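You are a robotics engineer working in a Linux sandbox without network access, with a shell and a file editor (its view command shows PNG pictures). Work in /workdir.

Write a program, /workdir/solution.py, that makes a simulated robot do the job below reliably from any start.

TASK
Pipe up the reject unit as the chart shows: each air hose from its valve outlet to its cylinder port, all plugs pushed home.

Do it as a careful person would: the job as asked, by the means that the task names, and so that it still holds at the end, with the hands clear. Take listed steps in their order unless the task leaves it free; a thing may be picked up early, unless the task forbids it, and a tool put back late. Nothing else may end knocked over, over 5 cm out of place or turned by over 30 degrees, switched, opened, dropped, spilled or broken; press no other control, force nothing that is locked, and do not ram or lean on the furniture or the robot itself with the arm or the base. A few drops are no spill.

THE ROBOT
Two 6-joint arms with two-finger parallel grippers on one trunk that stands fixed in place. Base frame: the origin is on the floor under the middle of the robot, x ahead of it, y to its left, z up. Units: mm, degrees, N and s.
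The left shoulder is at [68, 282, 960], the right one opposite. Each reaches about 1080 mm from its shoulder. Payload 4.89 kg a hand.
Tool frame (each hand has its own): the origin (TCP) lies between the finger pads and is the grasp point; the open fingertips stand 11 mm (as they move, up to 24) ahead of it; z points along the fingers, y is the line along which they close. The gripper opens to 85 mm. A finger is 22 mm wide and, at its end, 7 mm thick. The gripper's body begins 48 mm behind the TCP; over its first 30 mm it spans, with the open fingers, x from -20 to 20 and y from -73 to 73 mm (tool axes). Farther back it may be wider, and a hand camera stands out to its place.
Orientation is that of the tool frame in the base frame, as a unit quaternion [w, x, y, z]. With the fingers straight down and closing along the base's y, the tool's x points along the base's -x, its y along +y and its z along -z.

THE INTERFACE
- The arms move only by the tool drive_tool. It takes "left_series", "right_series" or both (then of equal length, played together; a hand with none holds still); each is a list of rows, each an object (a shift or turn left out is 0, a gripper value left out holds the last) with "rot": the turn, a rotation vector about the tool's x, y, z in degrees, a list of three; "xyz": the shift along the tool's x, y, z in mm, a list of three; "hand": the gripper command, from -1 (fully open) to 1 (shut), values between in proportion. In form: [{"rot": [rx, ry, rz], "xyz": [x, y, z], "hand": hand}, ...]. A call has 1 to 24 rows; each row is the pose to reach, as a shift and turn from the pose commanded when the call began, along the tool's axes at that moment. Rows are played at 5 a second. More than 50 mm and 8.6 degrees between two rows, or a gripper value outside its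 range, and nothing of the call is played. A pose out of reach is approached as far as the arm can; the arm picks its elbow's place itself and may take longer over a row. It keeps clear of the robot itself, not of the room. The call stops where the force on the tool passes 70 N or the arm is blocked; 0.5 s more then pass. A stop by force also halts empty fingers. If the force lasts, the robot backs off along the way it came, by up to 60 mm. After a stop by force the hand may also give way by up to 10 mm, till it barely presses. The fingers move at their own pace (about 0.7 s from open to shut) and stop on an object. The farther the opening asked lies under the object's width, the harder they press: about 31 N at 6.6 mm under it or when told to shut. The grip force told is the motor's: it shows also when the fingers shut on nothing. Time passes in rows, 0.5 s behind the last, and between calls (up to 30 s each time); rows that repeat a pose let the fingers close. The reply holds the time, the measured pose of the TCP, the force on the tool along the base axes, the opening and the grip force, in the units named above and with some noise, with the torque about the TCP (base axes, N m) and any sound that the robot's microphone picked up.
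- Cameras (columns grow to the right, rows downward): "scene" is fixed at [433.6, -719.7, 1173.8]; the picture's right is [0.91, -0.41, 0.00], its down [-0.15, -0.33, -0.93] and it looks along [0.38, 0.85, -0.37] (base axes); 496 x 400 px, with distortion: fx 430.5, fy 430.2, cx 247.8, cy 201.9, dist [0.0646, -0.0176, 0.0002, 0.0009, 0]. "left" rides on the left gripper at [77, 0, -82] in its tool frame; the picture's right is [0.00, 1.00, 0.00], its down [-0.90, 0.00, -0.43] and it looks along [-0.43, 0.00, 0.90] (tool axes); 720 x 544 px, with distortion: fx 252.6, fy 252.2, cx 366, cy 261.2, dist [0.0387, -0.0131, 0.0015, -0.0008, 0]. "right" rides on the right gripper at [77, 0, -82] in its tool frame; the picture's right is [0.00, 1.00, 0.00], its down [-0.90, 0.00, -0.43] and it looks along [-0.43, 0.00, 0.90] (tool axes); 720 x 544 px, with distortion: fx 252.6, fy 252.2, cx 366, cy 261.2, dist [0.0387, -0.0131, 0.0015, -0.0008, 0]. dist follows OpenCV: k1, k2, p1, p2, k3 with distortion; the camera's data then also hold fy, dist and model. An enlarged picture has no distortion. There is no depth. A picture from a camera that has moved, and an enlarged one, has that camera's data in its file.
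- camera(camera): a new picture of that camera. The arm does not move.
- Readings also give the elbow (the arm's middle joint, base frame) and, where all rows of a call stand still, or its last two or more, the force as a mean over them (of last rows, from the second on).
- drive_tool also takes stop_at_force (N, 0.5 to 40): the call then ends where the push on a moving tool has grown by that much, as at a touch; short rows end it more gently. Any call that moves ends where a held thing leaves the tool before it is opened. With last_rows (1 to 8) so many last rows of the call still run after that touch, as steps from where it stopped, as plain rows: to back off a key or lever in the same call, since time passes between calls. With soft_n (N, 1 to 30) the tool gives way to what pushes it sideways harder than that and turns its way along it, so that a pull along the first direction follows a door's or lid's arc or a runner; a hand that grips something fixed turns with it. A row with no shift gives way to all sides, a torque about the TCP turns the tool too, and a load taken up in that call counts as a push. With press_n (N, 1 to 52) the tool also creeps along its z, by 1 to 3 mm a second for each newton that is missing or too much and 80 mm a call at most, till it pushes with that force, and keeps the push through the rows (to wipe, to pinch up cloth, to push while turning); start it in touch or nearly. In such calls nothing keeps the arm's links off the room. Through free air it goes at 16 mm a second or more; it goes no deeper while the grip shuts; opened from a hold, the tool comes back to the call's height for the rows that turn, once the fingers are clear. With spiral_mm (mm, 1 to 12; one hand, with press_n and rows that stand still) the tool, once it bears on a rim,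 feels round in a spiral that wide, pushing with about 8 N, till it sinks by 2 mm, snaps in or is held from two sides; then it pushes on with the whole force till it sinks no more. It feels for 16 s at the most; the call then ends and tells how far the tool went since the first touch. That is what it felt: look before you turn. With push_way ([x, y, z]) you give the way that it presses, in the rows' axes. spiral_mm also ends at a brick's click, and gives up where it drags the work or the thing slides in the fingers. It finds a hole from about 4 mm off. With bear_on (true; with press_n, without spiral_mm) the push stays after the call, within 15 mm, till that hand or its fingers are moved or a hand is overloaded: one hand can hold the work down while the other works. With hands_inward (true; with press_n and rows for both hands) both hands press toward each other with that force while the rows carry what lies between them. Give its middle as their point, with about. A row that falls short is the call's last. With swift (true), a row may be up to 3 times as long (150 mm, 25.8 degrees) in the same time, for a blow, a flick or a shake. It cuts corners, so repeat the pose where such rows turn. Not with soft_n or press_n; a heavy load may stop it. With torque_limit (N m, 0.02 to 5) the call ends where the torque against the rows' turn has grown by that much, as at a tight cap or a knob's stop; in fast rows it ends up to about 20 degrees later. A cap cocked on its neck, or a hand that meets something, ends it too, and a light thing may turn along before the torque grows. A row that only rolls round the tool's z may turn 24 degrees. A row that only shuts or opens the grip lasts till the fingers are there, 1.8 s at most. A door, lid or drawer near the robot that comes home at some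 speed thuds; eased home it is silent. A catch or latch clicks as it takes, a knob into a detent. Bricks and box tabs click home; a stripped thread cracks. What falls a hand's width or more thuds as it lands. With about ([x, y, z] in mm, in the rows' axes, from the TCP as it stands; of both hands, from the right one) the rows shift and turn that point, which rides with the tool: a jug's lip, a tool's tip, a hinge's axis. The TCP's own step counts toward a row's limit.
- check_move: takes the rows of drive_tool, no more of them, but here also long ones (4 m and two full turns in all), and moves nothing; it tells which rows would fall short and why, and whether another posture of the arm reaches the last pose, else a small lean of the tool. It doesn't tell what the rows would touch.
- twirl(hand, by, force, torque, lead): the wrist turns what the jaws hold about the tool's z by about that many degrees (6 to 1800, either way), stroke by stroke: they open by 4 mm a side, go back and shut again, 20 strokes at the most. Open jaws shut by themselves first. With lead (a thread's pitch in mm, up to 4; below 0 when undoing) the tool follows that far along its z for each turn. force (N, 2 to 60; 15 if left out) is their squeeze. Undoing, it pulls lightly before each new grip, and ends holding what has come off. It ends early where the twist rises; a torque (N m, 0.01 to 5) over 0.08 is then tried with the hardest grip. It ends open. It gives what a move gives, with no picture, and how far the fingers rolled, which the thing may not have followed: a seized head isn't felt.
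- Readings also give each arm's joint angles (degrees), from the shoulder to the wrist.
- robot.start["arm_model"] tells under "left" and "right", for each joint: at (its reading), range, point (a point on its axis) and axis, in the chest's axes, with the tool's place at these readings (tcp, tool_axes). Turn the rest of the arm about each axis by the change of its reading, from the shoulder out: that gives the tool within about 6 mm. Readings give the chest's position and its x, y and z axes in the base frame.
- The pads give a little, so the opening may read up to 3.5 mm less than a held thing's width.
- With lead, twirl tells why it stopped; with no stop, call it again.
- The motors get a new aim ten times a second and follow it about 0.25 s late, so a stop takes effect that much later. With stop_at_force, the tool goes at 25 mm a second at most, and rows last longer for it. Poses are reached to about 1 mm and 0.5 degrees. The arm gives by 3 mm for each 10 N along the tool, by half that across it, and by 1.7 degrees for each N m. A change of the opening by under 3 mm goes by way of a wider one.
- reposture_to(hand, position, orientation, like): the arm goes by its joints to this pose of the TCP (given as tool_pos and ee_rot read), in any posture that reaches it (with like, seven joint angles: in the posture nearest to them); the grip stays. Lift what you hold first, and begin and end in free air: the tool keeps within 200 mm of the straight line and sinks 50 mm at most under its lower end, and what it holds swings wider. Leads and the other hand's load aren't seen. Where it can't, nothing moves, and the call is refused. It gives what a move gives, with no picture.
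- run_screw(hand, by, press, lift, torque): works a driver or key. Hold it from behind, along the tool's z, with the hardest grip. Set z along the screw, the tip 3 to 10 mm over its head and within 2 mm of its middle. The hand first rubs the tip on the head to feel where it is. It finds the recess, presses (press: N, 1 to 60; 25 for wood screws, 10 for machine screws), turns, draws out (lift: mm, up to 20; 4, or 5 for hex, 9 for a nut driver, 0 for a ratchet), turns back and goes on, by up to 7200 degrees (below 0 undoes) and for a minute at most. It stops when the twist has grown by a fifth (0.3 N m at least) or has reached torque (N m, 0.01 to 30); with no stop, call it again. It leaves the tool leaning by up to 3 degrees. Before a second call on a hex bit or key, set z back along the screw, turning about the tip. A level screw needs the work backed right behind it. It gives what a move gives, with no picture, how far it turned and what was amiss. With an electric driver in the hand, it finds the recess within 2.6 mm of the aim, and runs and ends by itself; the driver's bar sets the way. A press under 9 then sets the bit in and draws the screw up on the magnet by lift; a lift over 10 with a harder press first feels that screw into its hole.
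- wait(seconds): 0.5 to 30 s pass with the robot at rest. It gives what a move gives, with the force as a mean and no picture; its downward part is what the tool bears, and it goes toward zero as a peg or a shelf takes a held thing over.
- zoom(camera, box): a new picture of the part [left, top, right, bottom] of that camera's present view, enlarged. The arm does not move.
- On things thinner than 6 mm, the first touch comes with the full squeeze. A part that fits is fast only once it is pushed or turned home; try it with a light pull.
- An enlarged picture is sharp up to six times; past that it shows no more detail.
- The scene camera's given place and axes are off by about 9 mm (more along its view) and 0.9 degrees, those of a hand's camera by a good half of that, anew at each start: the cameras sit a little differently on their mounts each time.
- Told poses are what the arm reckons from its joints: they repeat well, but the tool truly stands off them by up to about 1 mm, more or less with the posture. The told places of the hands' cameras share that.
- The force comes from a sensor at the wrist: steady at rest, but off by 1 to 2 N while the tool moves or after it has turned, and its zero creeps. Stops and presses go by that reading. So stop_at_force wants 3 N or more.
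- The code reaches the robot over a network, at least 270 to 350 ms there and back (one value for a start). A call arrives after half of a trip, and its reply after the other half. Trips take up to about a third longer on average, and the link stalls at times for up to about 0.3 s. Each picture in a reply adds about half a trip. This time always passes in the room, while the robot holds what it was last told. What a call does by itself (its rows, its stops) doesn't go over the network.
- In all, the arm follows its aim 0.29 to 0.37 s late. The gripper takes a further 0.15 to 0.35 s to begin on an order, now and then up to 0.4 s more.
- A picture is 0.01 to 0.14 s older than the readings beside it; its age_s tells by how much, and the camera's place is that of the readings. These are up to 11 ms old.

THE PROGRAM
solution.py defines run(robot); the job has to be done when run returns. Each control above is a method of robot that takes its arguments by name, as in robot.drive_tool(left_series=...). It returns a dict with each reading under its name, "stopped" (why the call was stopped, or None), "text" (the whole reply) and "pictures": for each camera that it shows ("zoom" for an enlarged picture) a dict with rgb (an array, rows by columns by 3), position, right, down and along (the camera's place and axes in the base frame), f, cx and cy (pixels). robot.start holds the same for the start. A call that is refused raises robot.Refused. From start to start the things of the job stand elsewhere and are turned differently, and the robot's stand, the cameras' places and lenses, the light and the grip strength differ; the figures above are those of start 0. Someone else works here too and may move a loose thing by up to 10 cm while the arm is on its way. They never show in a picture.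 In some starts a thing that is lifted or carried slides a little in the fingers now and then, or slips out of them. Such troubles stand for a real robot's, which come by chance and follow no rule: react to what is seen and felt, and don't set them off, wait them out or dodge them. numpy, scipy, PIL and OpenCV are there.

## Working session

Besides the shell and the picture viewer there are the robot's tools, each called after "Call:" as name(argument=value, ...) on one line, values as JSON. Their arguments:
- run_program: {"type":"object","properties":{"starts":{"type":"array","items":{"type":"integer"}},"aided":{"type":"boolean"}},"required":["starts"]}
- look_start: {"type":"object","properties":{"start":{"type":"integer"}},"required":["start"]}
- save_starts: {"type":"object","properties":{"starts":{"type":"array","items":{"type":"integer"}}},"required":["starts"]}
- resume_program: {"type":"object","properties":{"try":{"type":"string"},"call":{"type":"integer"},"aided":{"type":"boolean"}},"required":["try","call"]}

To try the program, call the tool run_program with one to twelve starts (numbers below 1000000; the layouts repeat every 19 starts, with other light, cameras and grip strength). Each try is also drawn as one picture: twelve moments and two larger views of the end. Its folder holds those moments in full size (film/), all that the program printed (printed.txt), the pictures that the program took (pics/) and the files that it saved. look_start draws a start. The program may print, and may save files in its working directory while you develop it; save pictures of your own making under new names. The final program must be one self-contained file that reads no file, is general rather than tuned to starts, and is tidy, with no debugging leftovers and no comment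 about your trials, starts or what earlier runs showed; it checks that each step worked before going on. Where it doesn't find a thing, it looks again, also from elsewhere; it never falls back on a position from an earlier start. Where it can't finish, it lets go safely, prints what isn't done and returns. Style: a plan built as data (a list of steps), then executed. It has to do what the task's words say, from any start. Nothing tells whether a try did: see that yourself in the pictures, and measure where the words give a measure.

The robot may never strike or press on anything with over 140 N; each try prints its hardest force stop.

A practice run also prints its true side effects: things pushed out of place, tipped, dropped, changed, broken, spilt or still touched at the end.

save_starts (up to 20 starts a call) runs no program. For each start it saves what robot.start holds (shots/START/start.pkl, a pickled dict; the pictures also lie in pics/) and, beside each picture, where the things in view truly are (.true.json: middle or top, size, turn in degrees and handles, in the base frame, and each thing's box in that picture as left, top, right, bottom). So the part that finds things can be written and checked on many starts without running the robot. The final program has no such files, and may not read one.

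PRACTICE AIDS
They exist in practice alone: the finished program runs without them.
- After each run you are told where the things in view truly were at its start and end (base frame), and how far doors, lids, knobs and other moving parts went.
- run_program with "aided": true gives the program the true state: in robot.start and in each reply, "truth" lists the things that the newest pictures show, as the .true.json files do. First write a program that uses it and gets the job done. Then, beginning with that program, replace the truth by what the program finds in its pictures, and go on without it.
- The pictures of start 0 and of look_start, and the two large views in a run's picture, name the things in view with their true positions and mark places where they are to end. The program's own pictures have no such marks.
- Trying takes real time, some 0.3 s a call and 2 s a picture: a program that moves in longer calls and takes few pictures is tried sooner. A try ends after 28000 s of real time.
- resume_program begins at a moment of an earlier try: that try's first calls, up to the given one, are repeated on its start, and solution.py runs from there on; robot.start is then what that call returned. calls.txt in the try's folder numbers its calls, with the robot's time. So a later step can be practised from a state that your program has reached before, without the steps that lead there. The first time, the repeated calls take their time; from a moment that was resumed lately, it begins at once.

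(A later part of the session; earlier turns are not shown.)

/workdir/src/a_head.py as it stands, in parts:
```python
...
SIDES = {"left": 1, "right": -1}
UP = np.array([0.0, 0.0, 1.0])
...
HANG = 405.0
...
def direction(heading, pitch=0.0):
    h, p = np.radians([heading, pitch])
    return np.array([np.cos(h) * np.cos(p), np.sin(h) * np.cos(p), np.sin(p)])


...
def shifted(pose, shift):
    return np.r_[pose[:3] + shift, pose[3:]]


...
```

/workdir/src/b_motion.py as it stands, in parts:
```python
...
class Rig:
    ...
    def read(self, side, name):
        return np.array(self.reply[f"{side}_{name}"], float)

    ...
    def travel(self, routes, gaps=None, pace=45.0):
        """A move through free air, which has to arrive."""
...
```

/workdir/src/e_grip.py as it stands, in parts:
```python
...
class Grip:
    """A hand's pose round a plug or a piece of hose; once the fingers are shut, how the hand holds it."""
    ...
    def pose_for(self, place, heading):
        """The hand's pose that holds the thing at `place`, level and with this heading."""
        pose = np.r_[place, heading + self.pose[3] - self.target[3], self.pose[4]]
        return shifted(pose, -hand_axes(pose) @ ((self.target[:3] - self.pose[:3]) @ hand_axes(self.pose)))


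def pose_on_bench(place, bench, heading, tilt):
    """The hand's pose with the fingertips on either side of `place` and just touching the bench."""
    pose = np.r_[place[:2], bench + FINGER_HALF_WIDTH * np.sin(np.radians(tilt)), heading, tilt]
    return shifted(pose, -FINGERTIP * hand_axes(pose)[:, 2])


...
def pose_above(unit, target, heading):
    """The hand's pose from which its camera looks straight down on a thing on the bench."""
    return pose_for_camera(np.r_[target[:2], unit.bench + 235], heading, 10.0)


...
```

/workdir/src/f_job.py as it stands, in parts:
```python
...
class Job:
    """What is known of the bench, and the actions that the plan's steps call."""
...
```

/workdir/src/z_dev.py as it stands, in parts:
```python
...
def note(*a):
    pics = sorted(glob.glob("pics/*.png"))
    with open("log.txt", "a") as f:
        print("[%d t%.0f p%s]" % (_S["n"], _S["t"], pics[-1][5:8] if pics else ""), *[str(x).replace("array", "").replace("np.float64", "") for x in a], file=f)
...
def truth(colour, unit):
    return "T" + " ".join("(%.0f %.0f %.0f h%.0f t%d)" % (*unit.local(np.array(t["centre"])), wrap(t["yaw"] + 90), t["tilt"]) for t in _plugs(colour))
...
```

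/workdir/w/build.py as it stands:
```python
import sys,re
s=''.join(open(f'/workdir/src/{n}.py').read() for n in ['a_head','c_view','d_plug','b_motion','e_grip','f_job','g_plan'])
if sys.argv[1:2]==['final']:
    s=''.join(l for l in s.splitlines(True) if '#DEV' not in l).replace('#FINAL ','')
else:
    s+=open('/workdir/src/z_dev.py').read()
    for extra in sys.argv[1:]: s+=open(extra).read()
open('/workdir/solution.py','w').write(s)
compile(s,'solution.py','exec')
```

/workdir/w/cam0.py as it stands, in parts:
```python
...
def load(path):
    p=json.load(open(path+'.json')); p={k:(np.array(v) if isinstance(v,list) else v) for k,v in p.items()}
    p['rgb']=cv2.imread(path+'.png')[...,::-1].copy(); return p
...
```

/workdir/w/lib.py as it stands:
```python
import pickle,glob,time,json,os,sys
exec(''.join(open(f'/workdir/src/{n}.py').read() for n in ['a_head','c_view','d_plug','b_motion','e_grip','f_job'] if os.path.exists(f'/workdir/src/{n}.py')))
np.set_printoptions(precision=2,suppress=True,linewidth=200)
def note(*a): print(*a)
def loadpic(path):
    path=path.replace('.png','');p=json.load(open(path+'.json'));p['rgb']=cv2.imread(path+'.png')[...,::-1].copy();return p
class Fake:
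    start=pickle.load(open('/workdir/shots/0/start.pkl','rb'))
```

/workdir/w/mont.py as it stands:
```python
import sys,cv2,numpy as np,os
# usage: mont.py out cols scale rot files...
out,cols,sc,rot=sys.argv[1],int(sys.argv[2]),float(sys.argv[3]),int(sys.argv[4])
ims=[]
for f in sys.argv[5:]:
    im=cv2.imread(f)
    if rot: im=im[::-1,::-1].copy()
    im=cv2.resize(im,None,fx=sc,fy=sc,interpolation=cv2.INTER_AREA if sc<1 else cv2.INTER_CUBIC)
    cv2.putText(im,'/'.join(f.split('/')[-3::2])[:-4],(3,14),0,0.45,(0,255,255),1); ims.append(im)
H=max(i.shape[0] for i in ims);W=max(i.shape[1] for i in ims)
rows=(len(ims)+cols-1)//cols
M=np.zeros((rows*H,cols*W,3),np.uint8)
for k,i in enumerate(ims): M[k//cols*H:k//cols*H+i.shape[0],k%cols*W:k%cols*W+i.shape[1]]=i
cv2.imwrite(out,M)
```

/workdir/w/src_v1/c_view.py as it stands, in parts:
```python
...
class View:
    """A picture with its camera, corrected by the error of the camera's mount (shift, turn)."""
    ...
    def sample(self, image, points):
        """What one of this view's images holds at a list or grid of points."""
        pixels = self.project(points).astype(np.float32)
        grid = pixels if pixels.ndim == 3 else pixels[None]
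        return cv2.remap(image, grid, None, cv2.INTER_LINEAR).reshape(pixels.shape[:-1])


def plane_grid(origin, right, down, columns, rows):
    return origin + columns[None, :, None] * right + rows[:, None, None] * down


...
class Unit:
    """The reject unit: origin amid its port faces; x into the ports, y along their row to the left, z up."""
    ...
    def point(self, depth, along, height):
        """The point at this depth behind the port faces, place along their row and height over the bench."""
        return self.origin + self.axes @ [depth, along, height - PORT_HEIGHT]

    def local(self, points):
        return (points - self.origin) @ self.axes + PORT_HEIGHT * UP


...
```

```bash
cd /workdir; cut -c1-250 runs/012_start11/log.txt; cat runs/012_start11/printed.txt | tail
```

```text
[12 t15 p014] unit [812.9 -50.  788.9] 0.22984846623578045 {'left': ([ 2.1,  2.5,  4.4, -0.6, -0.1, -0.2]), 'right': ([ 0.1, -4.2, -2. ,  0.3,  0.8, -0.2])} {'left': 18, 'right': 18}
[18 t22 p021] likeness [0.9 0.9 0.9 1. ] [0.3 0.3 0.5 0.2]
[18 t22 p021] likeness [0.9 1.  1.  0.9] [0.6 0.6 0.6 0.6]
[18 t22 p021] chart {'red': (2, 0), 'yellow': (3, 6), 'blue': (4, 1), 'green': (5, 7)}
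[21 t26 p025] room ['T(-82 51 6 h-102 t90) (-40 42 6 h-102 t90)', 'T(-124 128 6 h-93 t90) (-80 124 6 h-93 t90)', 'T(-168 -148 6 h123 t90) (-131 -122 6 h125 t89)', 'T(-65 -99 6 h60 t90) (-30 -127 6 h56 t89)']
[23 t30 p028] hose yellow left [-96.  322.2] [-4.  0.] 28.0 31
[28 t41 p028] touch True -1.2 raised 0.0 gap 3.1 24.9
[28 t41 p028] aside yellow -99 198 -60.0 1
[35 t56 p043] room ['T(-82 52 6 h-101 t90) (-40 42 6 h-102 t90)', 'T(-123 355 6 h-99 t90) (-37 347 6 h-95 t90)', 'T(-168 -148 6 h123 t90) (-131 -122 6 h125 t89)', 'T(-65 -99 6 h60 t90) (-30 -127 6 h56 t89)']
[37 t60 p046] hose green right [ -49.3 -302.1] [9.2 0. ] 28.0 31
[42 t71 p046] touch True -1.0 raised 0.0 gap 3.1 25.0
[42 t71 p046] aside green -113 -191 -60.0 -32
[49 t86 p061] room ['T(-82 52 6 h-101 t90) (-40 42 6 h-102 t90)', 'T(-123 355 6 h-99 t90) (-37 347 6 h-95 t90)', 'T(-129 -358 6 h104 t90) (-65 -359 6 h105 t90)', 'T(-20 -292 6 h68 t90) (1 -302 6 h74 t90)']
[51 t91 p064] hose red left [-26.1 240.2] [ 4.8 15. ] 28.0 29
[56 t103 p064] touch True 0.1 raised 0.0 gap 2.7 24.7
[56 t103 p064] aside red -44 132 -162.0 10
[64 t121 p081] room ['T(-176 336 6 h-74 t90) (-158 318 6 h-90 t90)', 'T(-123 355 6 h-99 t90) (-37 347 6 h-95 t90)', 'T(-129 -358 6 h104 t90) (-65 -359 6 h105 t90)', 'T(-20 -292 6 h68 t90) (1 -302 6 h74 t90)']
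[67 t124 p084] survey blue [([   2., -304.,   73.]), ([ -19., -294.,   67.])] T(-20 -292 6 h68 t90) (1 -302 6 h74 t90)
[67 t124 p084] blocked no plug of it is seen lying free
[68 t129 p084] !! F11 None None
[69 t129 p087] hose blue right [ -11.5 -354.1] [79.5 15. ] 28.0 30
[70 t132 p087] !! F11 None None
[71 t133 p087] !! F11 None None
[74 t140 p087] touch True -0.0 raised 0.0 gap 3.1 25.3
[74 t140 p087] lay [-105.7  -86.1   26.8] 70.0
[82 t157 p103] survey blue [([-76., -50.,  54.]), ([  -6., -291.,   28.])] T(-7 -291 6 h-150 t91) (-75 -48 6 h-126 t90)
[82 t157 p103] blocked no plug of it is seen lying free
[84 t163 p106] hose blue right [ -39.3 -307.2] [19.4  0. ] 28.0 36
[89 t174 p106] touch True 0.2 raised 0.0 gap 2.7 24.5
[89 t174 p106] lay [-121.   -42.5   24.9] 19.452039321359806
[96 t189 p121] survey blue [([-87., -38.,  93.])] T(-87 -27 6 h21 t90) (-83 -49 6 h57 t90)
[96 t189 p121] blocked no plug of it is seen lying free
[98 t194 p123] hose blue right [-100.4  -75.2] [56.6  0. ] 28.0 36
[103 t205 p123] touch True 0.2 raised 0.0 gap 6.1 23.3
[103 t205 p123] lay [-107.8  -63.8   24.9] 56.307153476665164
[110 t218 p137] survey blue [([-85., -36.,  98.])] T(-86 -26 6 h22 t90) (-80 -46 6 h51 t90)
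[110 t218 p137] blocked no plug of it is seen lying free
[112 t224 p139] hose blue right [-97.  -67.1] [59.1  0. ] 28.0 28
[117 t234 p139] touch True 0.2 raised 0.0 gap 7.1 24.7
[117 t234 p139] lay [-102.2  -59.    24.9] 59.48970438393354
[121 t244 p139] SETBACK plug the blue hose into its valve outlet no plug of it could be gripped
[124 t247 p153] survey blue [([-86., -32., 104.])] T(-88 -23 6 h24 t90) (-79 -42 6 h54 t90)
[124 t247 p153] blocked no plug of it is seen lying free
[126 t252 p156] hose blue right [-218.6 -152. ] [18.  0.] 28.0 33
[131 t263 p156] touch True 0.1 raised 0.0 gap 3.7 24.4
[131 t263 p156] aside blue -154 -80 -162.0 56
[139 t282 p171] survey blue [([-125., -339.,   65.]), ([-100., -335.,   92.])] T(-125 -336 9 h58 t78) (-101 -333 6 h92 t89)
[139 t282 p171] blocked no plug of it is seen lying free
[141 t287 p173] hose blue right [-114.1 -434.2] [78.9  0. ] 28.0 26
[146 t298 p173] touch True 0.1 raised 0.0 gap 2.7 24.5
[146 t298 p173] lay [-119.9 -124.6   25. ] 70.0
[154 t316 p188] survey blue [([-58., -48.,  42.]), ([ -93., -352.,  -46.])] T(-93 -353 6 h134 t90) (-56 -46 6 h-139 t90)
[158 t328 p192] pick right tilt 25.0 gap 28.0 merit 36.1 fill 0.96 top (-0.2 -0.4 0.9 h180 p-0/0) both (-0.1 -0.3 0.8 h180 p1/0)
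[162 t337 p192] touch True -0.0 raised 0.0 gap 13.9 24.7
[162 t337 p192] route 7
[166 t350 p201] in hand (2.0 0.8 -0.1 h-180 p0/1)
[167 t353 p201] felt [-5.4  0.1 -0. ]
[168 t357 p201] press [-13.7   0.3   1.4] [789.3 -74.4 809.3] True 1
[174 t366 p210] survey blue [([-89.,  79.,  74.])] T(-88 83 6 h-106 t90) (-13 -25 47 h-180 t89)
[178 t379 p215] pick left tilt 25.0 gap 28.0 merit 30.7 fill 0.93 top (-1.6 1.4 0.9 h-180 p-0/0) both (-1.2 1.5 -0.2 h-180 p5/0)
[182 t388 p215] touch True 0.0 raised 0.0 gap 13.9 25.4
[184 t392 p221] in hand (-1.8 -1.2 -0.1 h177 p0/1)
[185 t396 p221] felt [-5.8 -0.5 -0.4]
[187 t404 p221] press [-20.9   3.3   2.5] [787.3 109.7 808.4] True 2
[193 t412 p231] survey yellow [([-38., 350., -95.]), ([-124.,  357.,  -99.])] T(-123 355 6 h-99 t90) (-37 347 6 h-95 t90)
[197 t424 p236] pick left tilt 25.0 gap 28.0 merit 36.1 fill 0.98 top (0.3 0.4 0.9 h1 p-0/0) both (0.4 0.5 -0.1 h1 p7/0)
[201 t433 p236] touch True -0.1 raised 0.0 gap 13.9 24.9
[201 t433 p236] route 7
[205 t449 p245] in hand (-0.2 -1.2 -1.1 h0 p0/0)
[206 t452 p245] felt [-4.  -0.1 -0.2]
[207 t456 p245] press [-14.5   0.6  -0.6] [789.3 -25.1 808.8] True 3
[213 t465 p253] survey yellow [([-18.,  24.,  52.])] T(-20 27 11 h32 t62) (-14 25 48 h0 t88)
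[213 t465 p253] blocked no plug of it is seen lying free
[215 t473 p256] hose yellow right [-68.4  -5. ] [30. 15.] 28.0 19
[218 t481 p256] SETBACK plug the yellow hose into its cylinder port the fingers came down on something 4 mm too soon
[221 t484 p262] survey yellow [([-6., 35., 22.])] T(-7 34 8 h29 t80) (-14 25 48 h0 t88)
[221 t484 p262] blocked no plug of it is seen lying free
[223 t492 p264] hose yellow right [-68.1  -1.4] [30.2 15. ] 20.0 15
[226 t500 p264] SETBACK plug the yellow hose into its cylinder port the fingers came down on something 6 mm too soon
[229 t503 p271] survey yellow [([ -10.,   27., -177.])] T(-10 29 8 h20 t81) (-14 25 48 h-1 t88)
[229 t503 p271] blocked no plug of it is seen lying free
[231 t512 p273] hose yellow right [-77.1  23.7] [-6.8  0. ] 20.0 18
[234 t520 p273] SETBACK plug the yellow hose into its cylinder port the fingers came down on something 4 mm too soon
[237 t524 p279] survey yellow [([ -11.,   25., -157.])] T(-11 26 8 h23 t82) (-14 25 48 h-1 t88)
[237 t524 p279] blocked no plug of it is seen lying free
[239 t533 p282] hose yellow right [-77.   23.7] [-7.5  0. ] 20.0 20
[244 t544 p282] touch True 0.4 raised 0.0 gap 0.3 23.7
[245 t546 p282] SETBACK plug the yellow hose into its cylinder port the fingers shut to 0.3 mm
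[248 t549 p291] survey yellow [([-12.,  22.,  29.])] T(-12 23 9 h29 t79) (-14 25 47 h1 t89)
[248 t549 p291] blocked no plug of it is seen lying free
[250 t556 p293] hose yellow right [-67.1  21.7] [-3.1 15. ] 28.0 24
[255 t566 p293] touch True -0.1 raised 0.0 gap 2.7 23.3
[255 t566 p293] lay [-117.9 -112.4   26.5] -57.724355685422374
[256 t571 p293] !! F6 pop None
[262 t582 p306] survey yellow [([ -21., -146.,  -16.]), ([  -9.,   12., -169.])] T(-9 13 7 h-157 t86) (-21 -144 8 h166 t97)
[266 t593 p310] pick right tilt 25.0 gap 28.0 merit 35.8 fill 1.0 top (0.3 -0.2 -1.1 h-180 p-0/7) both (0.5 -0.4 -0.1 h-180 p9/7)
[270 t602 p310] touch True 0.2 raised 0.0 gap 13.6 24.8
[272 t605 p317] in hand (0.5 0.8 -1.1 h-180 p0/7)
[273 t608 p317] felt [-9.1 -0.1 -0.6]
[274 t612 p317] press [-14.7   0.5   0.8] [ 780.  -210.1  808.9] True 3
[276 t619 p317] spiral [ 0.7  0.5 -2.9] stopped in row 16 (right hand): it sank and bears again, or is held from two sides; the commanded pose is now the measured one
[277 t623 p317] press [-14.9  -1.7   3.3] [ 789.4 -209.5  806.8] True 4
[283 t631 p329] survey red [([-159.,  319.,  -90.]), ([-177.,  337.,  -74.])] T(-176 336 6 h-74 t90) (-158 318 6 h-90 t90)
[283 t631 p329] blocked no plug of it is seen lying free
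[285 t638 p331] hose red left [-189.9  391.3] [-78.2   0. ] 28.0 35
[290 t648 p331] touch True -0.2 raised 0.0 gap 3.1 24.6
[290 t648 p331] lay [-104.4  114.1   25. ] -69.99999999999999
[297 t666 p344] survey red [([ -8., 181., -14.]), ([-81.,  61., -57.])] T(-80 60 6 h-58 t90) (-7 182 6 h-14 t90)
[301 t676 p348] pick left tilt 25.0 gap 28.0 merit 35.9 fill 0.98 top (-0.3 -0.4 0.9 h1 p0/0) both (-0.2 -0.3 0.0 h1 p7/0)
[305 t685 p348] touch True -0.0 raised 0.0 gap 13.6 24.9
[305 t685 p348] route 7
[309 t700 p356] in hand (0.6 -0.2 0.9 h1 p0/0)
[310 t703 p356] felt [-4.5  0.3 -0.6]
[311 t707 p356] press [-16.5   4.3   2.5] [788.9  25.  808.9] True 5
[317 t716 p365] survey red [([-163.,  346.,   87.])] T(-13 75 47 h0 t90) (-162 348 6 h87 t90)
[321 t727 p369] pick left tilt 25.0 gap 28.0 merit 36.1 fill 0.94 top (-1.5 0.6 0.9 h-0 p-0/0) both (-1.3 0.8 0.1 h-0 p6/0)
[325 t736 p369] touch True -0.1 raised 0.0 gap 13.9 24.5
[327 t741 p376] in hand (-1.1 -0.2 -0.1 h0 p0/0)
[328 t744 p376] felt [-5.5 -0.1 -0.7]
[329 t749 p376] press [-16.3   3.4   3.1] [787.1 189.8 808.1] True 6
[335 t757 p384] survey green [([-149., -361.,  158.]), ([-167., -372.,  146.])] T(-170 -370 6 h147 t90) (-152 -359 6 h157 t90)
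[335 t757 p384] blocked no plug of it is seen lying free
[336 t765 p384] !! F14 None None
[337 t765 p386] hose green right [-120.9 -403.7] [142.5   0. ] 28.0 31
[338 t768 p386] !! F14 None None
[339 t770 p386] !! F14 None None
[342 t776 p386] touch True -0.2 raised 0.0 gap 3.1 24.9
[342 t776 p386] lay [-104.8 -128.6   25.1] 70.0
[349 t793 p399] survey green [([-92., -68.,  76.]), ([-217., -302., -140.])] T(-93 -70 8 h35 t80) (-219 -302 6 h40 t90)
[350 t802 p399] !! F21 None None
[352 t806 p401] !! F20 None None
[353 t806 p403] pick right tilt 25.0 gap 28.0 merit 36.1 fill 0.96 top (-0.3 0.6 0.9 h-180 p0/0) both (0.1 0.3 -0.8 h180 p6/0)
[354 t808 p403] !! F20 None None
[357 t814 p403] touch True -0.1 raised 0.0 gap 13.9 24.6
[357 t814 p403] route 7
[359 t826 p403] !! F11 None None
[360 t826 p411] in hand (-0.8 -0.2 -0.1 h-179 p0/0)
[361 t829 p411] felt [-5.7  0.6 -0. ]
[363 t838 p411] press [-19.   -2.5   0.1] [ 789.7 -124.7  809.1] True 7
[369 t846 p420] survey green [([-133.,  -36.,   48.])] T(-132 -33 6 h48 t90) (-13 -75 47 h-180 t90)
[369 t846 p420] blocked no plug of it is seen lying free
[371 t853 p422] hose green right [-164.6  -74.6] [60.4  0. ] 20.0 21
[376 t864 p422] touch True 0.4 raised 0.0 gap 2.7 25.1
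[376 t864 p422] lay [-113.2 -212.4   24.5] -56.309932474020215
[378 t872 p422] !! F14 None None
[384 t882 p436] survey green [([ -72., -252.,  -32.])] T(-72 -252 6 h147 t90) (-13 -75 47 h-180 t90)
[388 t892 p440] pick right tilt 25.0 gap 28.0 merit 36.1 fill 0.99 top (-0.1 -0.6 0.9 h-180 p0/0) both (0.2 -0.5 0.3 h-180 p3/0)
[392 t901 p440] touch True -0.2 raised 0.0 gap 13.9 24.7
[394 t904 p446] in hand (-0.1 0.8 -0.1 h-180 p0/0)
[395 t908 p446] felt [-6.7  0.2 -0.4]
[396 t912 p446] press [-14.1   1.4   1.4] [ 789.  -289.9  808.8] True 8
[401 t920 p454] port 2 [ 0.6 -0.1 -0.  -0. ] 1.0 1.0 (-1.4 -0.1 0.9 h0 p0/0)
[401 t920 p454] port 0 [ 0.7  0.1 -0.   1. ] 1.0 1.0 (-2.1 -0.1 0.9 h-1 p0/0)
[401 t920 p454] port 3 [-1.4 17.9 -0.  24.1] 0.89 1.0 (-4.2 1.9 41.9 h158 p0/-1)
[401 t920 p454] port 1 [ 0.4  0.1 -0.   1.2] 0.99 1.0 (-1.8 -0.1 0.9 h179 p0/1)
[402 t920 p455] port 6 [ 0.   0.5  0.  -1.1] 1.0 1.0 (-0.5 -0.1 1.9 h-179 p0/3)
[402 t920 p455] port 4 [-0.   0.1 -0.   3.5] 0.97 1.0 (1.0 -0.1 0.9 h179 p0/1)
[402 t920 p455] port 5 [ 1.2  0.2 -0.   0.1] 0.98 0.99 (-0.8 -0.1 0.9 h-180 p0/0)
[402 t920 p455] port 7 [ 0.6 -0.4 -0.   1. ] 0.99 1.0 (-0.2 -0.1 0.9 h179 p0/-1)
[405 t925 p458] room ['T(-13 75 47 h0 t90) (-12 240 47 h1 t90)', 'T(-10 23 6 h-158 t89) (-14 -160 46 h179 t93)', 'T(-14 -240 47 h-179 t89) (-13 -75 47 h-180 t90)', 'T(-12 160 47 h-179 t91) (-15 -25 47 h-179 t91)']
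[407 t929 p460] port 3 [-1.3 17.9 -0.  24.1] 0.9 1.0 (-4.2 1.9 41.9 h158 p0/-1)
[411 t940 p460] touch False 0.3 raised 41.0 gap 0.0 19.9
[412 t941 p460] SETBACK plug the yellow hose into its valve outlet the fingers shut to 0.0 mm
[415 t945 p468] survey yellow [([-10.,  22.,  23.])] T(-10 23 6 h-158 t89) (-14 -160 46 h179 t93)
[415 t945 p468] blocked no plug of it is seen lying free
[417 t956 p470] hose yellow right [-128.   -33.3] [24.6  0. ] 28.0 36
[422 t968 p470] touch True 0.1 raised 0.0 gap 2.7 24.6
[422 t968 p470] lay [-187.9 -127.4   25. ] 61.69924423399364
[429 t984 p483] survey yellow [([-101.,  -14.,   51.])] T(-98 -8 6 h-128 t90) (-14 -160 46 h179 t93)
[429 t984 p483] blocked no plug of it is seen lying free
[431 t992 p485] hose yellow right [-136.6  -54.9] [46.4  0. ] 28.0 36
[436 t1003 p485] touch True 0.1 raised 0.0 gap 2.7 24.9
[436 t1003 p485] lay [-163.7  -91.7   25. ] 58.67130713219582
[443 t1016 p497] survey yellow [([-134.,  -43., -125.])] T(-132 -38 6 h-122 t90) (-14 -160 46 h-180 t93)
[444 t1028 p497] !! F19 None None
[446 t1033 p500] !! F10 None None
[448 t1037 p503] pick right tilt 25.0 gap 28.0 merit 36.1 fill 0.96 top (-1.3 -0.2 0.9 h-180 p-0/0) both (-1.2 -0.5 0.6 h-180 p7/0)
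[452 t1046 p503] touch True -0.1 raised 0.0 gap 13.9 24.8
[454 t1050 p509] in hand (-1.2 0.8 0.9 h179 p0/0)
[455 t1054 p509] felt [-6.6  0.  -0.8]
[456 t1058 p509] press [-14.8  -1.7   1.2] [787.9 -24.4 808.1] True 9
[461 t1066 p516] port 2 [ 0.3  0.1 -0.  -0.1] 1.0 1.0 (-1.4 -0.1 0.9 h0 p0/0)
[461 t1066 p516] port 0 [ 0.7  0.3 -0.   1. ] 1.0 1.0 (-2.1 -0.1 0.9 h-1 p0/0)
[461 t1066 p516] port 3 [ 0.2  0.   0.  -0.5] 1.0 1.0 (-1.2 -0.1 0.9 h-180 p0/1)
[461 t1066 p516] port 1 [ 0.6  0.3 -0.   0.9] 0.99 1.0 (-1.8 -0.1 0.9 h179 p0/1)
[462 t1066 p517] port 6 [-0.1  0.5  0.  -0.6] 1.0 1.0 (-0.5 -0.1 1.9 h-180 p0/3)
[462 t1066 p517] port 4 [-0.  -0.1 -0.   3.3] 0.98 1.0 (1.0 -0.1 0.9 h179 p0/1)
[462 t1066 p517] port 5 [ 1.3  0.2 -0.   0.1] 0.99 1.0 (-0.8 -0.1 0.9 h-180 p0/0)
[462 t1066 p517] port 7 [ 0.5 -0.2 -0.   0.8] 0.99 1.0 (-0.2 -0.1 0.9 h179 p0/-1)
[463 t1072 p517] END {0, 1, 2, 3, 4, 5, 6, 7} set()
[463 t1072 p517] real 1922 cpu 98
plug the blue hose into its valve outlet: no plug of it could be gripped
plug the yellow hose into its cylinder port: the fingers came down on something 4 mm too soon
plug the yellow hose into its cylinder port: the fingers came down on something 6 mm too soon
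plug the yellow hose into its cylinder port: the fingers came down on something 4 mm too soon
plug the yellow hose into its cylinder port: the fingers shut to 0.3 mm
plug the yellow hose into its valve outlet: the fingers shut to 0.0 mm
```

```bash
cd /workdir; cat > w/maps.py <<'E'
# usage: maps.py run [first last step] -> w/m.png ; rectified surveys
exec(open('/workdir/w/lib.py').read())
import re
def maps(run):
    run=glob.glob(f'/workdir/runs/{run}')[0];L=open(run+'/log.txt').read()
    l=[l for l in L.splitlines() if '] unit' in l][-1];n=[float(x) for x in re.findall(r'-?\d+\.\d*(?:e-?\d+)?',l.split('unit')[1])]
    u=Unit(n[:3],n[3]);m={'left':np.array(n[4:10]),'right':np.array(n[10:16])};ims=[]
    F=sorted(glob.glob(run+'/pics/*_left.png')+glob.glob(run+'/pics/*_right.png'))
    marks=[re.search(r' p(\d+)\]',l).group(1) for l in L.splitlines() if '] survey' in l or '] room' in l]
    g=plane_grid(u.point(0,0,5),-u.leftward,-u.inward,np.arange(-570,570,2.2),np.arange(-50,270,2.2))
    for a,b in zip(F,F[1:]):
        if os.path.basename(b)[:3] in marks and 'right' in b:
            im=np.zeros(g.shape,np.uint8)
            for k,f in (('left',a),('right',b)):
                p=loadpic(f);v=View(p,k,m[k]);x=np.dstack([v.sample(cv2.GaussianBlur(p['rgb'][...,c].copy(),(0,0),.6),g) for c in (2,1,0)])
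                sel=u.local(g)[...,1]*SIDES[k]>0; im[sel]=x[sel]
            cv2.putText(im,run.split('start')[1]+' p'+os.path.basename(b)[:3],(3,12),0,0.42,(0,255,255),1);ims.append(im)
    return ims
ims=[]
for a in sys.argv[1:]:
    run,*sl=a.split('@');x=maps(run)
    ims+=eval('x[%s]'%sl[0]) if sl else x
while len(ims)%3: ims.append(ims[0]*0)
cv2.imwrite('/workdir/w/m.png',np.vstack([np.hstack(ims[i:i+3]) for i in range(0,len(ims),3)]))
E
python3 w/maps.py 012_start11@:27
```

```text
(no output)
```

View /workdir/w/m.png

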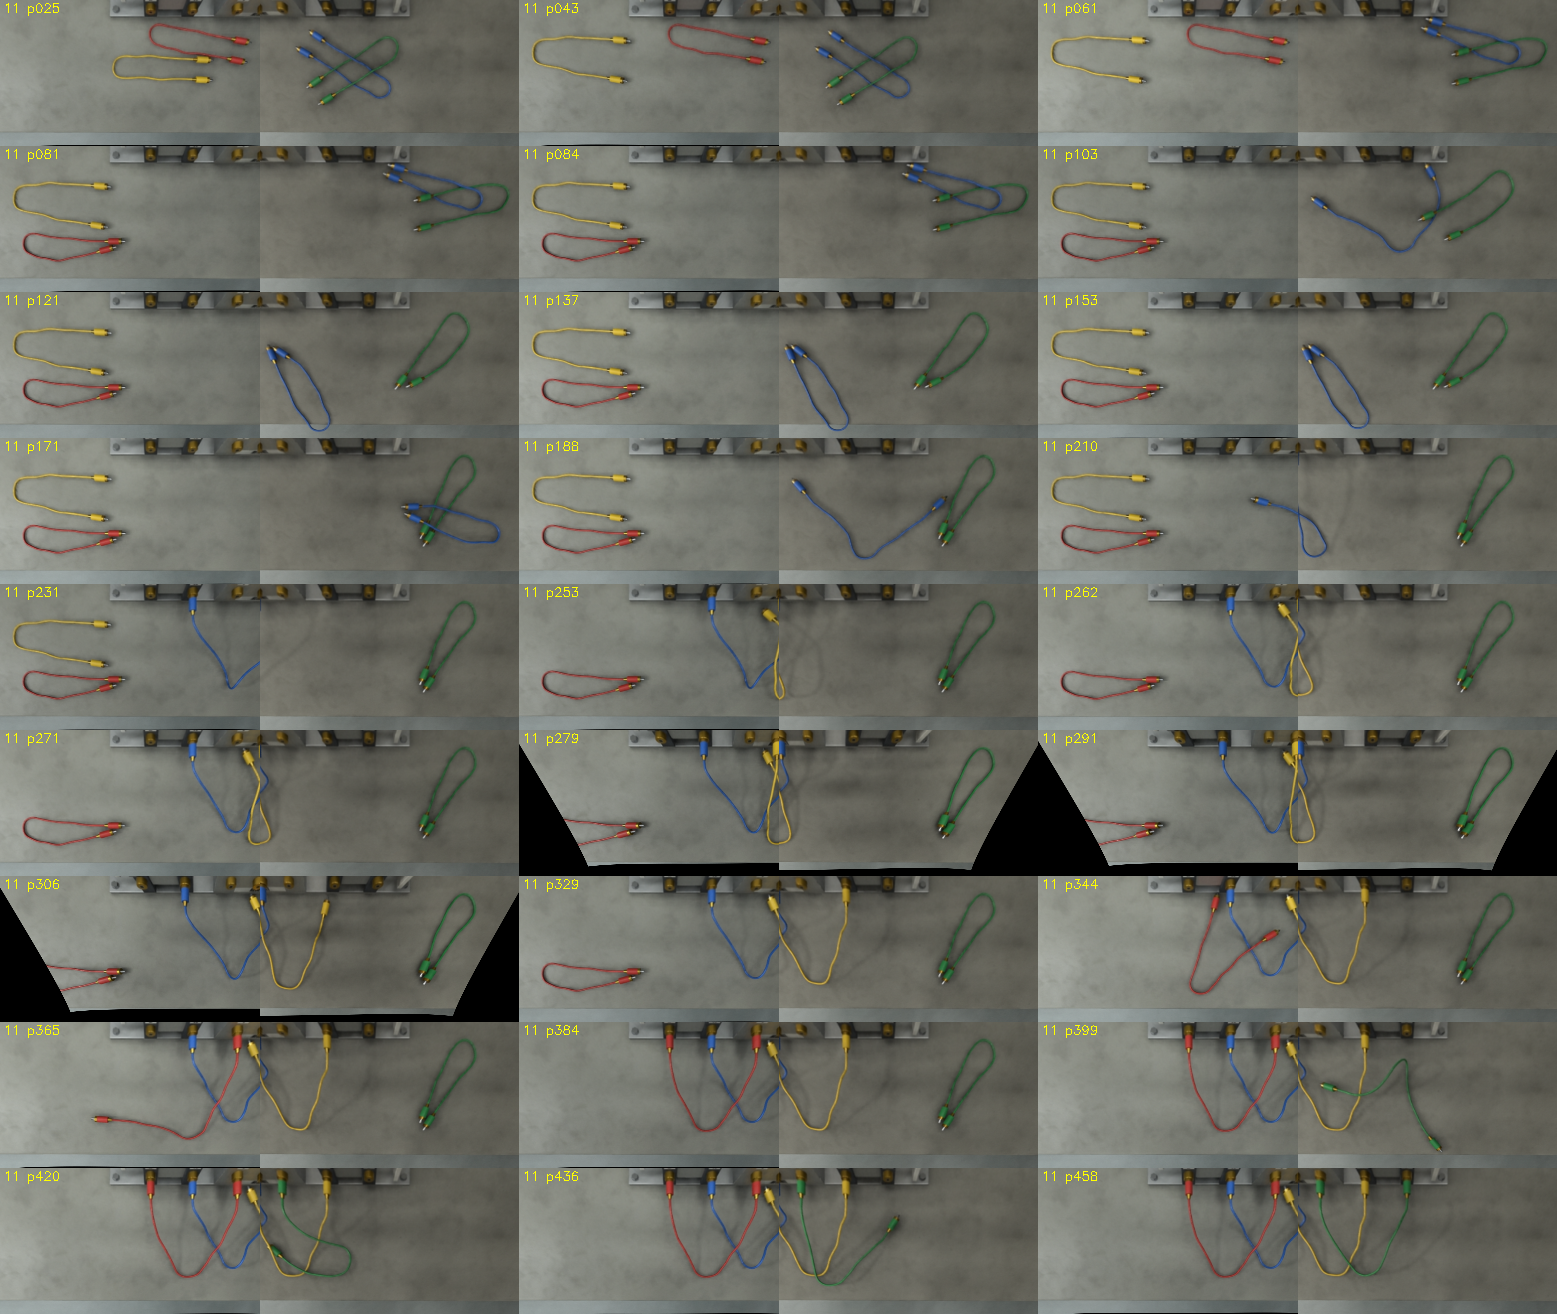

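```bash
cd /workdir; cat > w/res.py <<'E'

def resumed(robot, run, seated=()):
    import re, pickle
    l=[l for l in open(f'/workdir/runs/{run}/log.txt').read().splitlines() if '] unit' in l][-1]
    n=[float(x) for x in re.findall(r'-?\d+\.\d*(?:e-?\d+)?',l.split('unit')[1])]
    now = robot.start
    robot.start = dict(pickle.load(open('/workdir/shots/%d/start.pkl' % (int(run.split('start')[1]) % 19), 'rb')), **({"truth": []} if "truth" in now else {}))
    job = Job(robot); job.rig.reply = now
    job.unit = Unit(n[:3], n[3]); job.rig.mounts = {'left': np.array(n[4:10]), 'right': np.array(n[10:16])}
    job.chart = {'red': (2, 0), 'yellow': (3, 6), 'blue': (4, 1), 'green': (5, 7)}; job.seated = set(seated)
    return job
def holding(job, side):
    pose = job.rig.pose(side)
    ideal = pose_on_bench(np.zeros(3), 0.8, pose[3], pose[4])
    job.held = Grip(side, pose, np.r_[pose[:3] - ideal[:3] + direction(pose[3]) + 7 * UP, pose[3], 0], 28, 0)
    return job.held
E
cat > w/x1.py <<'E'

def _run(robot):
    job = resumed(robot, "012_start11", (1, 4)); rig, unit = job.rig, job.unit; grip = holding(job, "left")
    def at(*place, heading, tilt=grip.pose[4]):
        return np.r_[grip.pose_for(unit.point(*place), unit.heading + heading)[:4], tilt]
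    def see(tag):
        robot.zoom(camera="scene", box=[20, 20, 420, 340]); note(tag, truth("yellow", unit))
    along, way = 25, -1
    route = [shifted(grip.pose, 130 * UP),
                 at(-105, 347, HANG, heading=-60, tilt=45),
                 at(-105, 100, HANG, heading=-50, tilt=45),
                 at(-105, along + 155 * way, HANG, heading=45 * way, tilt=45),
                 at(-80, along + 155 * way, HANG - 80, heading=45 * way, tilt=40),
                 at(-80, along + 155 * way, 250, heading=45 * way, tilt=33),
                 at(-80, along + 155 * way, 170, heading=45 * way),
                 at(-55, along + 80 * way, 120, heading=15 * way),
                 at(-45, along, 85, heading=0)]
    for h, t in ((80, 10), (142, 10), (0, 10), (-140, 10), (0, 0)):
        rig.travel({"right": [pose_above(unit, unit.point(-120, -400, 0), h)]})
        note(h, [rig.read(s, k) for s in SIDES for k in ("force", "wrist_torque", "joint angles")])
    rig.travel({"right": [np.r_[350, -350, 1250, 0, 0]]})
    for k, p in enumerate(route):
        rig.travel({"left": [p]}, pace=22); see(k)
E
python3 w/build.py w/res.py w/x1.py; sed -n 199,203p runs/012_start11/calls.txt
```

```text
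199 429.9 s drive_tool
200 431.1 s drive_tool
201 432.7 s drive_tool
202 438.1 s drive_tool
203 443.4 s drive_tool
```

Call:
resume_program(try="012_start11", call=201, aided=true)

```text
start 11: the program ran to its end; ended at 490 s after 24 calls; force stops 0; side effects: yellow hose b is still touched; picture: runs/013_start11/film.png
truly, at the start (base frame, mm): red air hose middle [775.0, 109.0, 743.0]; red hose plug middle [731.0, 1.0, 747.0], turned 168.0 degrees; red hose plug middle [773.0, -8.0, 747.0], turned 168.0 degrees; yellow air hose middle [715.0, 190.0, 743.0]; yellow hose plug middle [688.0, 77.0, 747.0], turned 177.0 degrees; yellow hose plug middle [732.0, 74.0, 747.0], turned 177.0 degrees; blue air hose middle [705.0, -260.0, 744.0]; blue hose plug middle [748.0, -149.0, 747.0], turned -30.0 degrees; blue hose plug middle [783.0, -177.0, 747.0], turned -34.0 degrees; green air hose middle [726.0, -282.0, 745.0]; green hose plug middle [645.0, -199.0, 747.0], turned 33.0 degrees; green hose plug middle [682.0, -173.0, 747.0], turned 35.0 degrees
truly, at the end (base frame, mm): red air hose middle [632.0, 392.0, 743.0]; red hose plug middle [635.0, 284.0, 747.0], turned -163.0 degrees; red hose plug middle [653.0, 275.0, 747.0], turned -177.0 degrees; yellow air hose middle [660.0, -44.0, 785.0]; yellow hose plug middle [749.0, 0.0, 753.0], turned -54.0 degrees; yellow hose plug middle [767.0, -26.0, 827.0], turned -90.0 degrees; blue air hose middle [704.0, 15.0, 772.0]; blue hose plug middle [800.0, 110.0, 788.0], turned 91.0 degrees; blue hose plug middle [800.0, -75.0, 788.0], turned 90.0 degrees; green air hose middle [751.0, -473.0, 743.0]; green hose plug middle [644.0, -421.0, 747.0], turned 57.0 degrees; green hose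 plug middle [662.0, -410.0, 747.0], turned 67.0 degrees; hose chart middle [1056.0, -103.0, 873.0], turned -89.0 degrees
```

```bash
cd /workdir; cat runs/013_start11/log.txt; tail -5 runs/013_start11/printed.txt; python3 w/mont.py w/m.png 4 0.55 0 $(ls runs/013_start11/pics/*zoom.png | tail -8)
```

```text
[1 t436 p] 80 [([-0.1, -0.4, -1.1]), ([-0., -0., -0.]), ([  -9.9,   47.1,    0. ,   83. ,  123.5,   65.7, -105.6]), ([ 2. , -2.1,  9.4]), ([0. , 0.3, 0.1]), ([-10.5,  26.3,   0. ,  93.4, 119.7,  80. , -90.4])]
[2 t440 p] !! F13 None None
[2 t440 p] 142 [([ 0.2, -1. , -0.8]), ([ 0.1,  0. , -0. ]), ([  -9.9,   47.1,    0. ,   83. ,  123.5,   65.7, -105.6]), ([ 2.8, -3. , 12.3]), ([0.2, 0.1, 0.1]), ([ -13.1,   19.8,    0. ,  100.4,  111. ,   85.7, -155.6])]
[3 t445 p] 0 [([-0.6, -0.2, -0.5]), ([ 0. , -0.1,  0. ]), ([  -9.9,   47.1,    0. ,   83. ,  123.5,   65.7, -105.6]), ([-0.4, -0.8,  0.4]), ([ 0.1, -0. ,  0.1]), ([-13.8,  32.4,   0. ,  86.2, 128.2,  87.9, -13.5])]
[4 t450 p] !! F12 None None
[4 t450 p] -140 [([-0.8, -0.1, -0.5]), ([ 0. , -0.1,  0. ]), ([  -9.9,   47.1,    0. ,   83. ,  123.5,   65.7, -105.6]), ([ -1.3,   1.7, -11.4]), ([-0.4,  0.1,  0. ]), ([-19. ,  20.6,   0. , 100.5, 116.1,  98.1, 121.3])]
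[5 t456 p] 0 [([ 0. , -0.7, -0.6]), ([ 0.1,  0. , -0. ]), ([  -9.9,   47.1,    0. ,   83. ,  123.5,   65.7, -105.6]), ([-0.1, -0.4,  0.2]), ([0.1, 0. , 0. ]), ([-13.6,  32.6,   0. ,  86.2, 128.3,  88.3, -13.3])]
[8 t462 p250] 0 T(-66 298 6 h-101 t90) (-37 347 136 h-94 t90)
[10 t467 p252] 1 T(-163 380 23 h122 t9) (-102 341 410 h-60 t110)
[12 t471 p255] 2 T(-146 136 22 h134 t6) (-103 95 410 h-50 t110)
[14 t475 p257] 3 T(-115 11 37 h116 t16) (-100 -134 410 h-44 t110)
[16 t478 p259] 4 T(-115 11 37 h116 t16) (-77 -133 329 h-45 t105)
[18 t481 p261] 5 T(-115 11 37 h117 t16) (-79 -131 252 h-45 t98)
[20 t483 p263] 6 T(-65 42 12 h-38 t61) (-80 -129 170 h-45 t90)
[22 t486 p265] 7 T(-63 48 11 h19 t62) (-56 -54 120 h-15 t90)
[24 t489 p267] 8 T(-64 50 12 h36 t61) (-46 25 86 h0 t90)
[24 t489 p267] real 96 cpu 1
```

View /workdir/w/m.png

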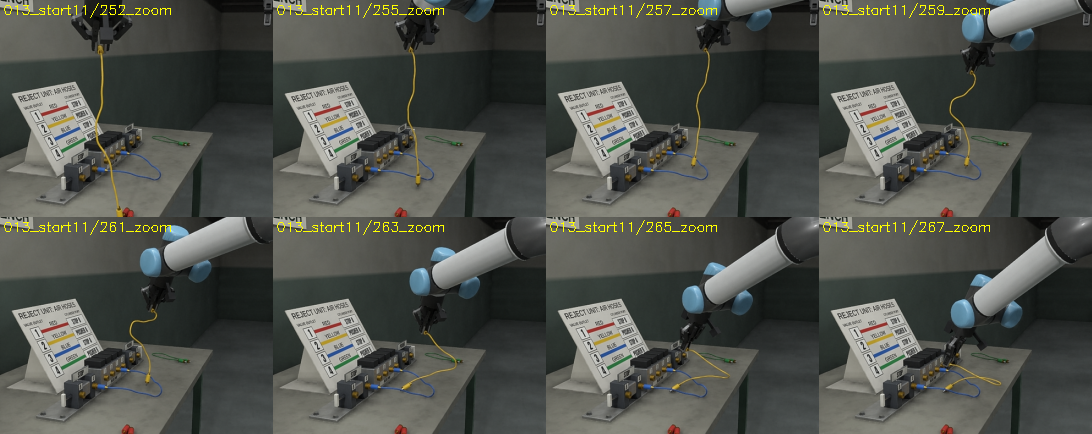

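```bash
cd /workdir; P=runs/012_start11/pics; python3 w/mont.py w/m.png 2 1 0 $P/516_zoom.png $P/517_zoom.png
```

```text
(no output)
```

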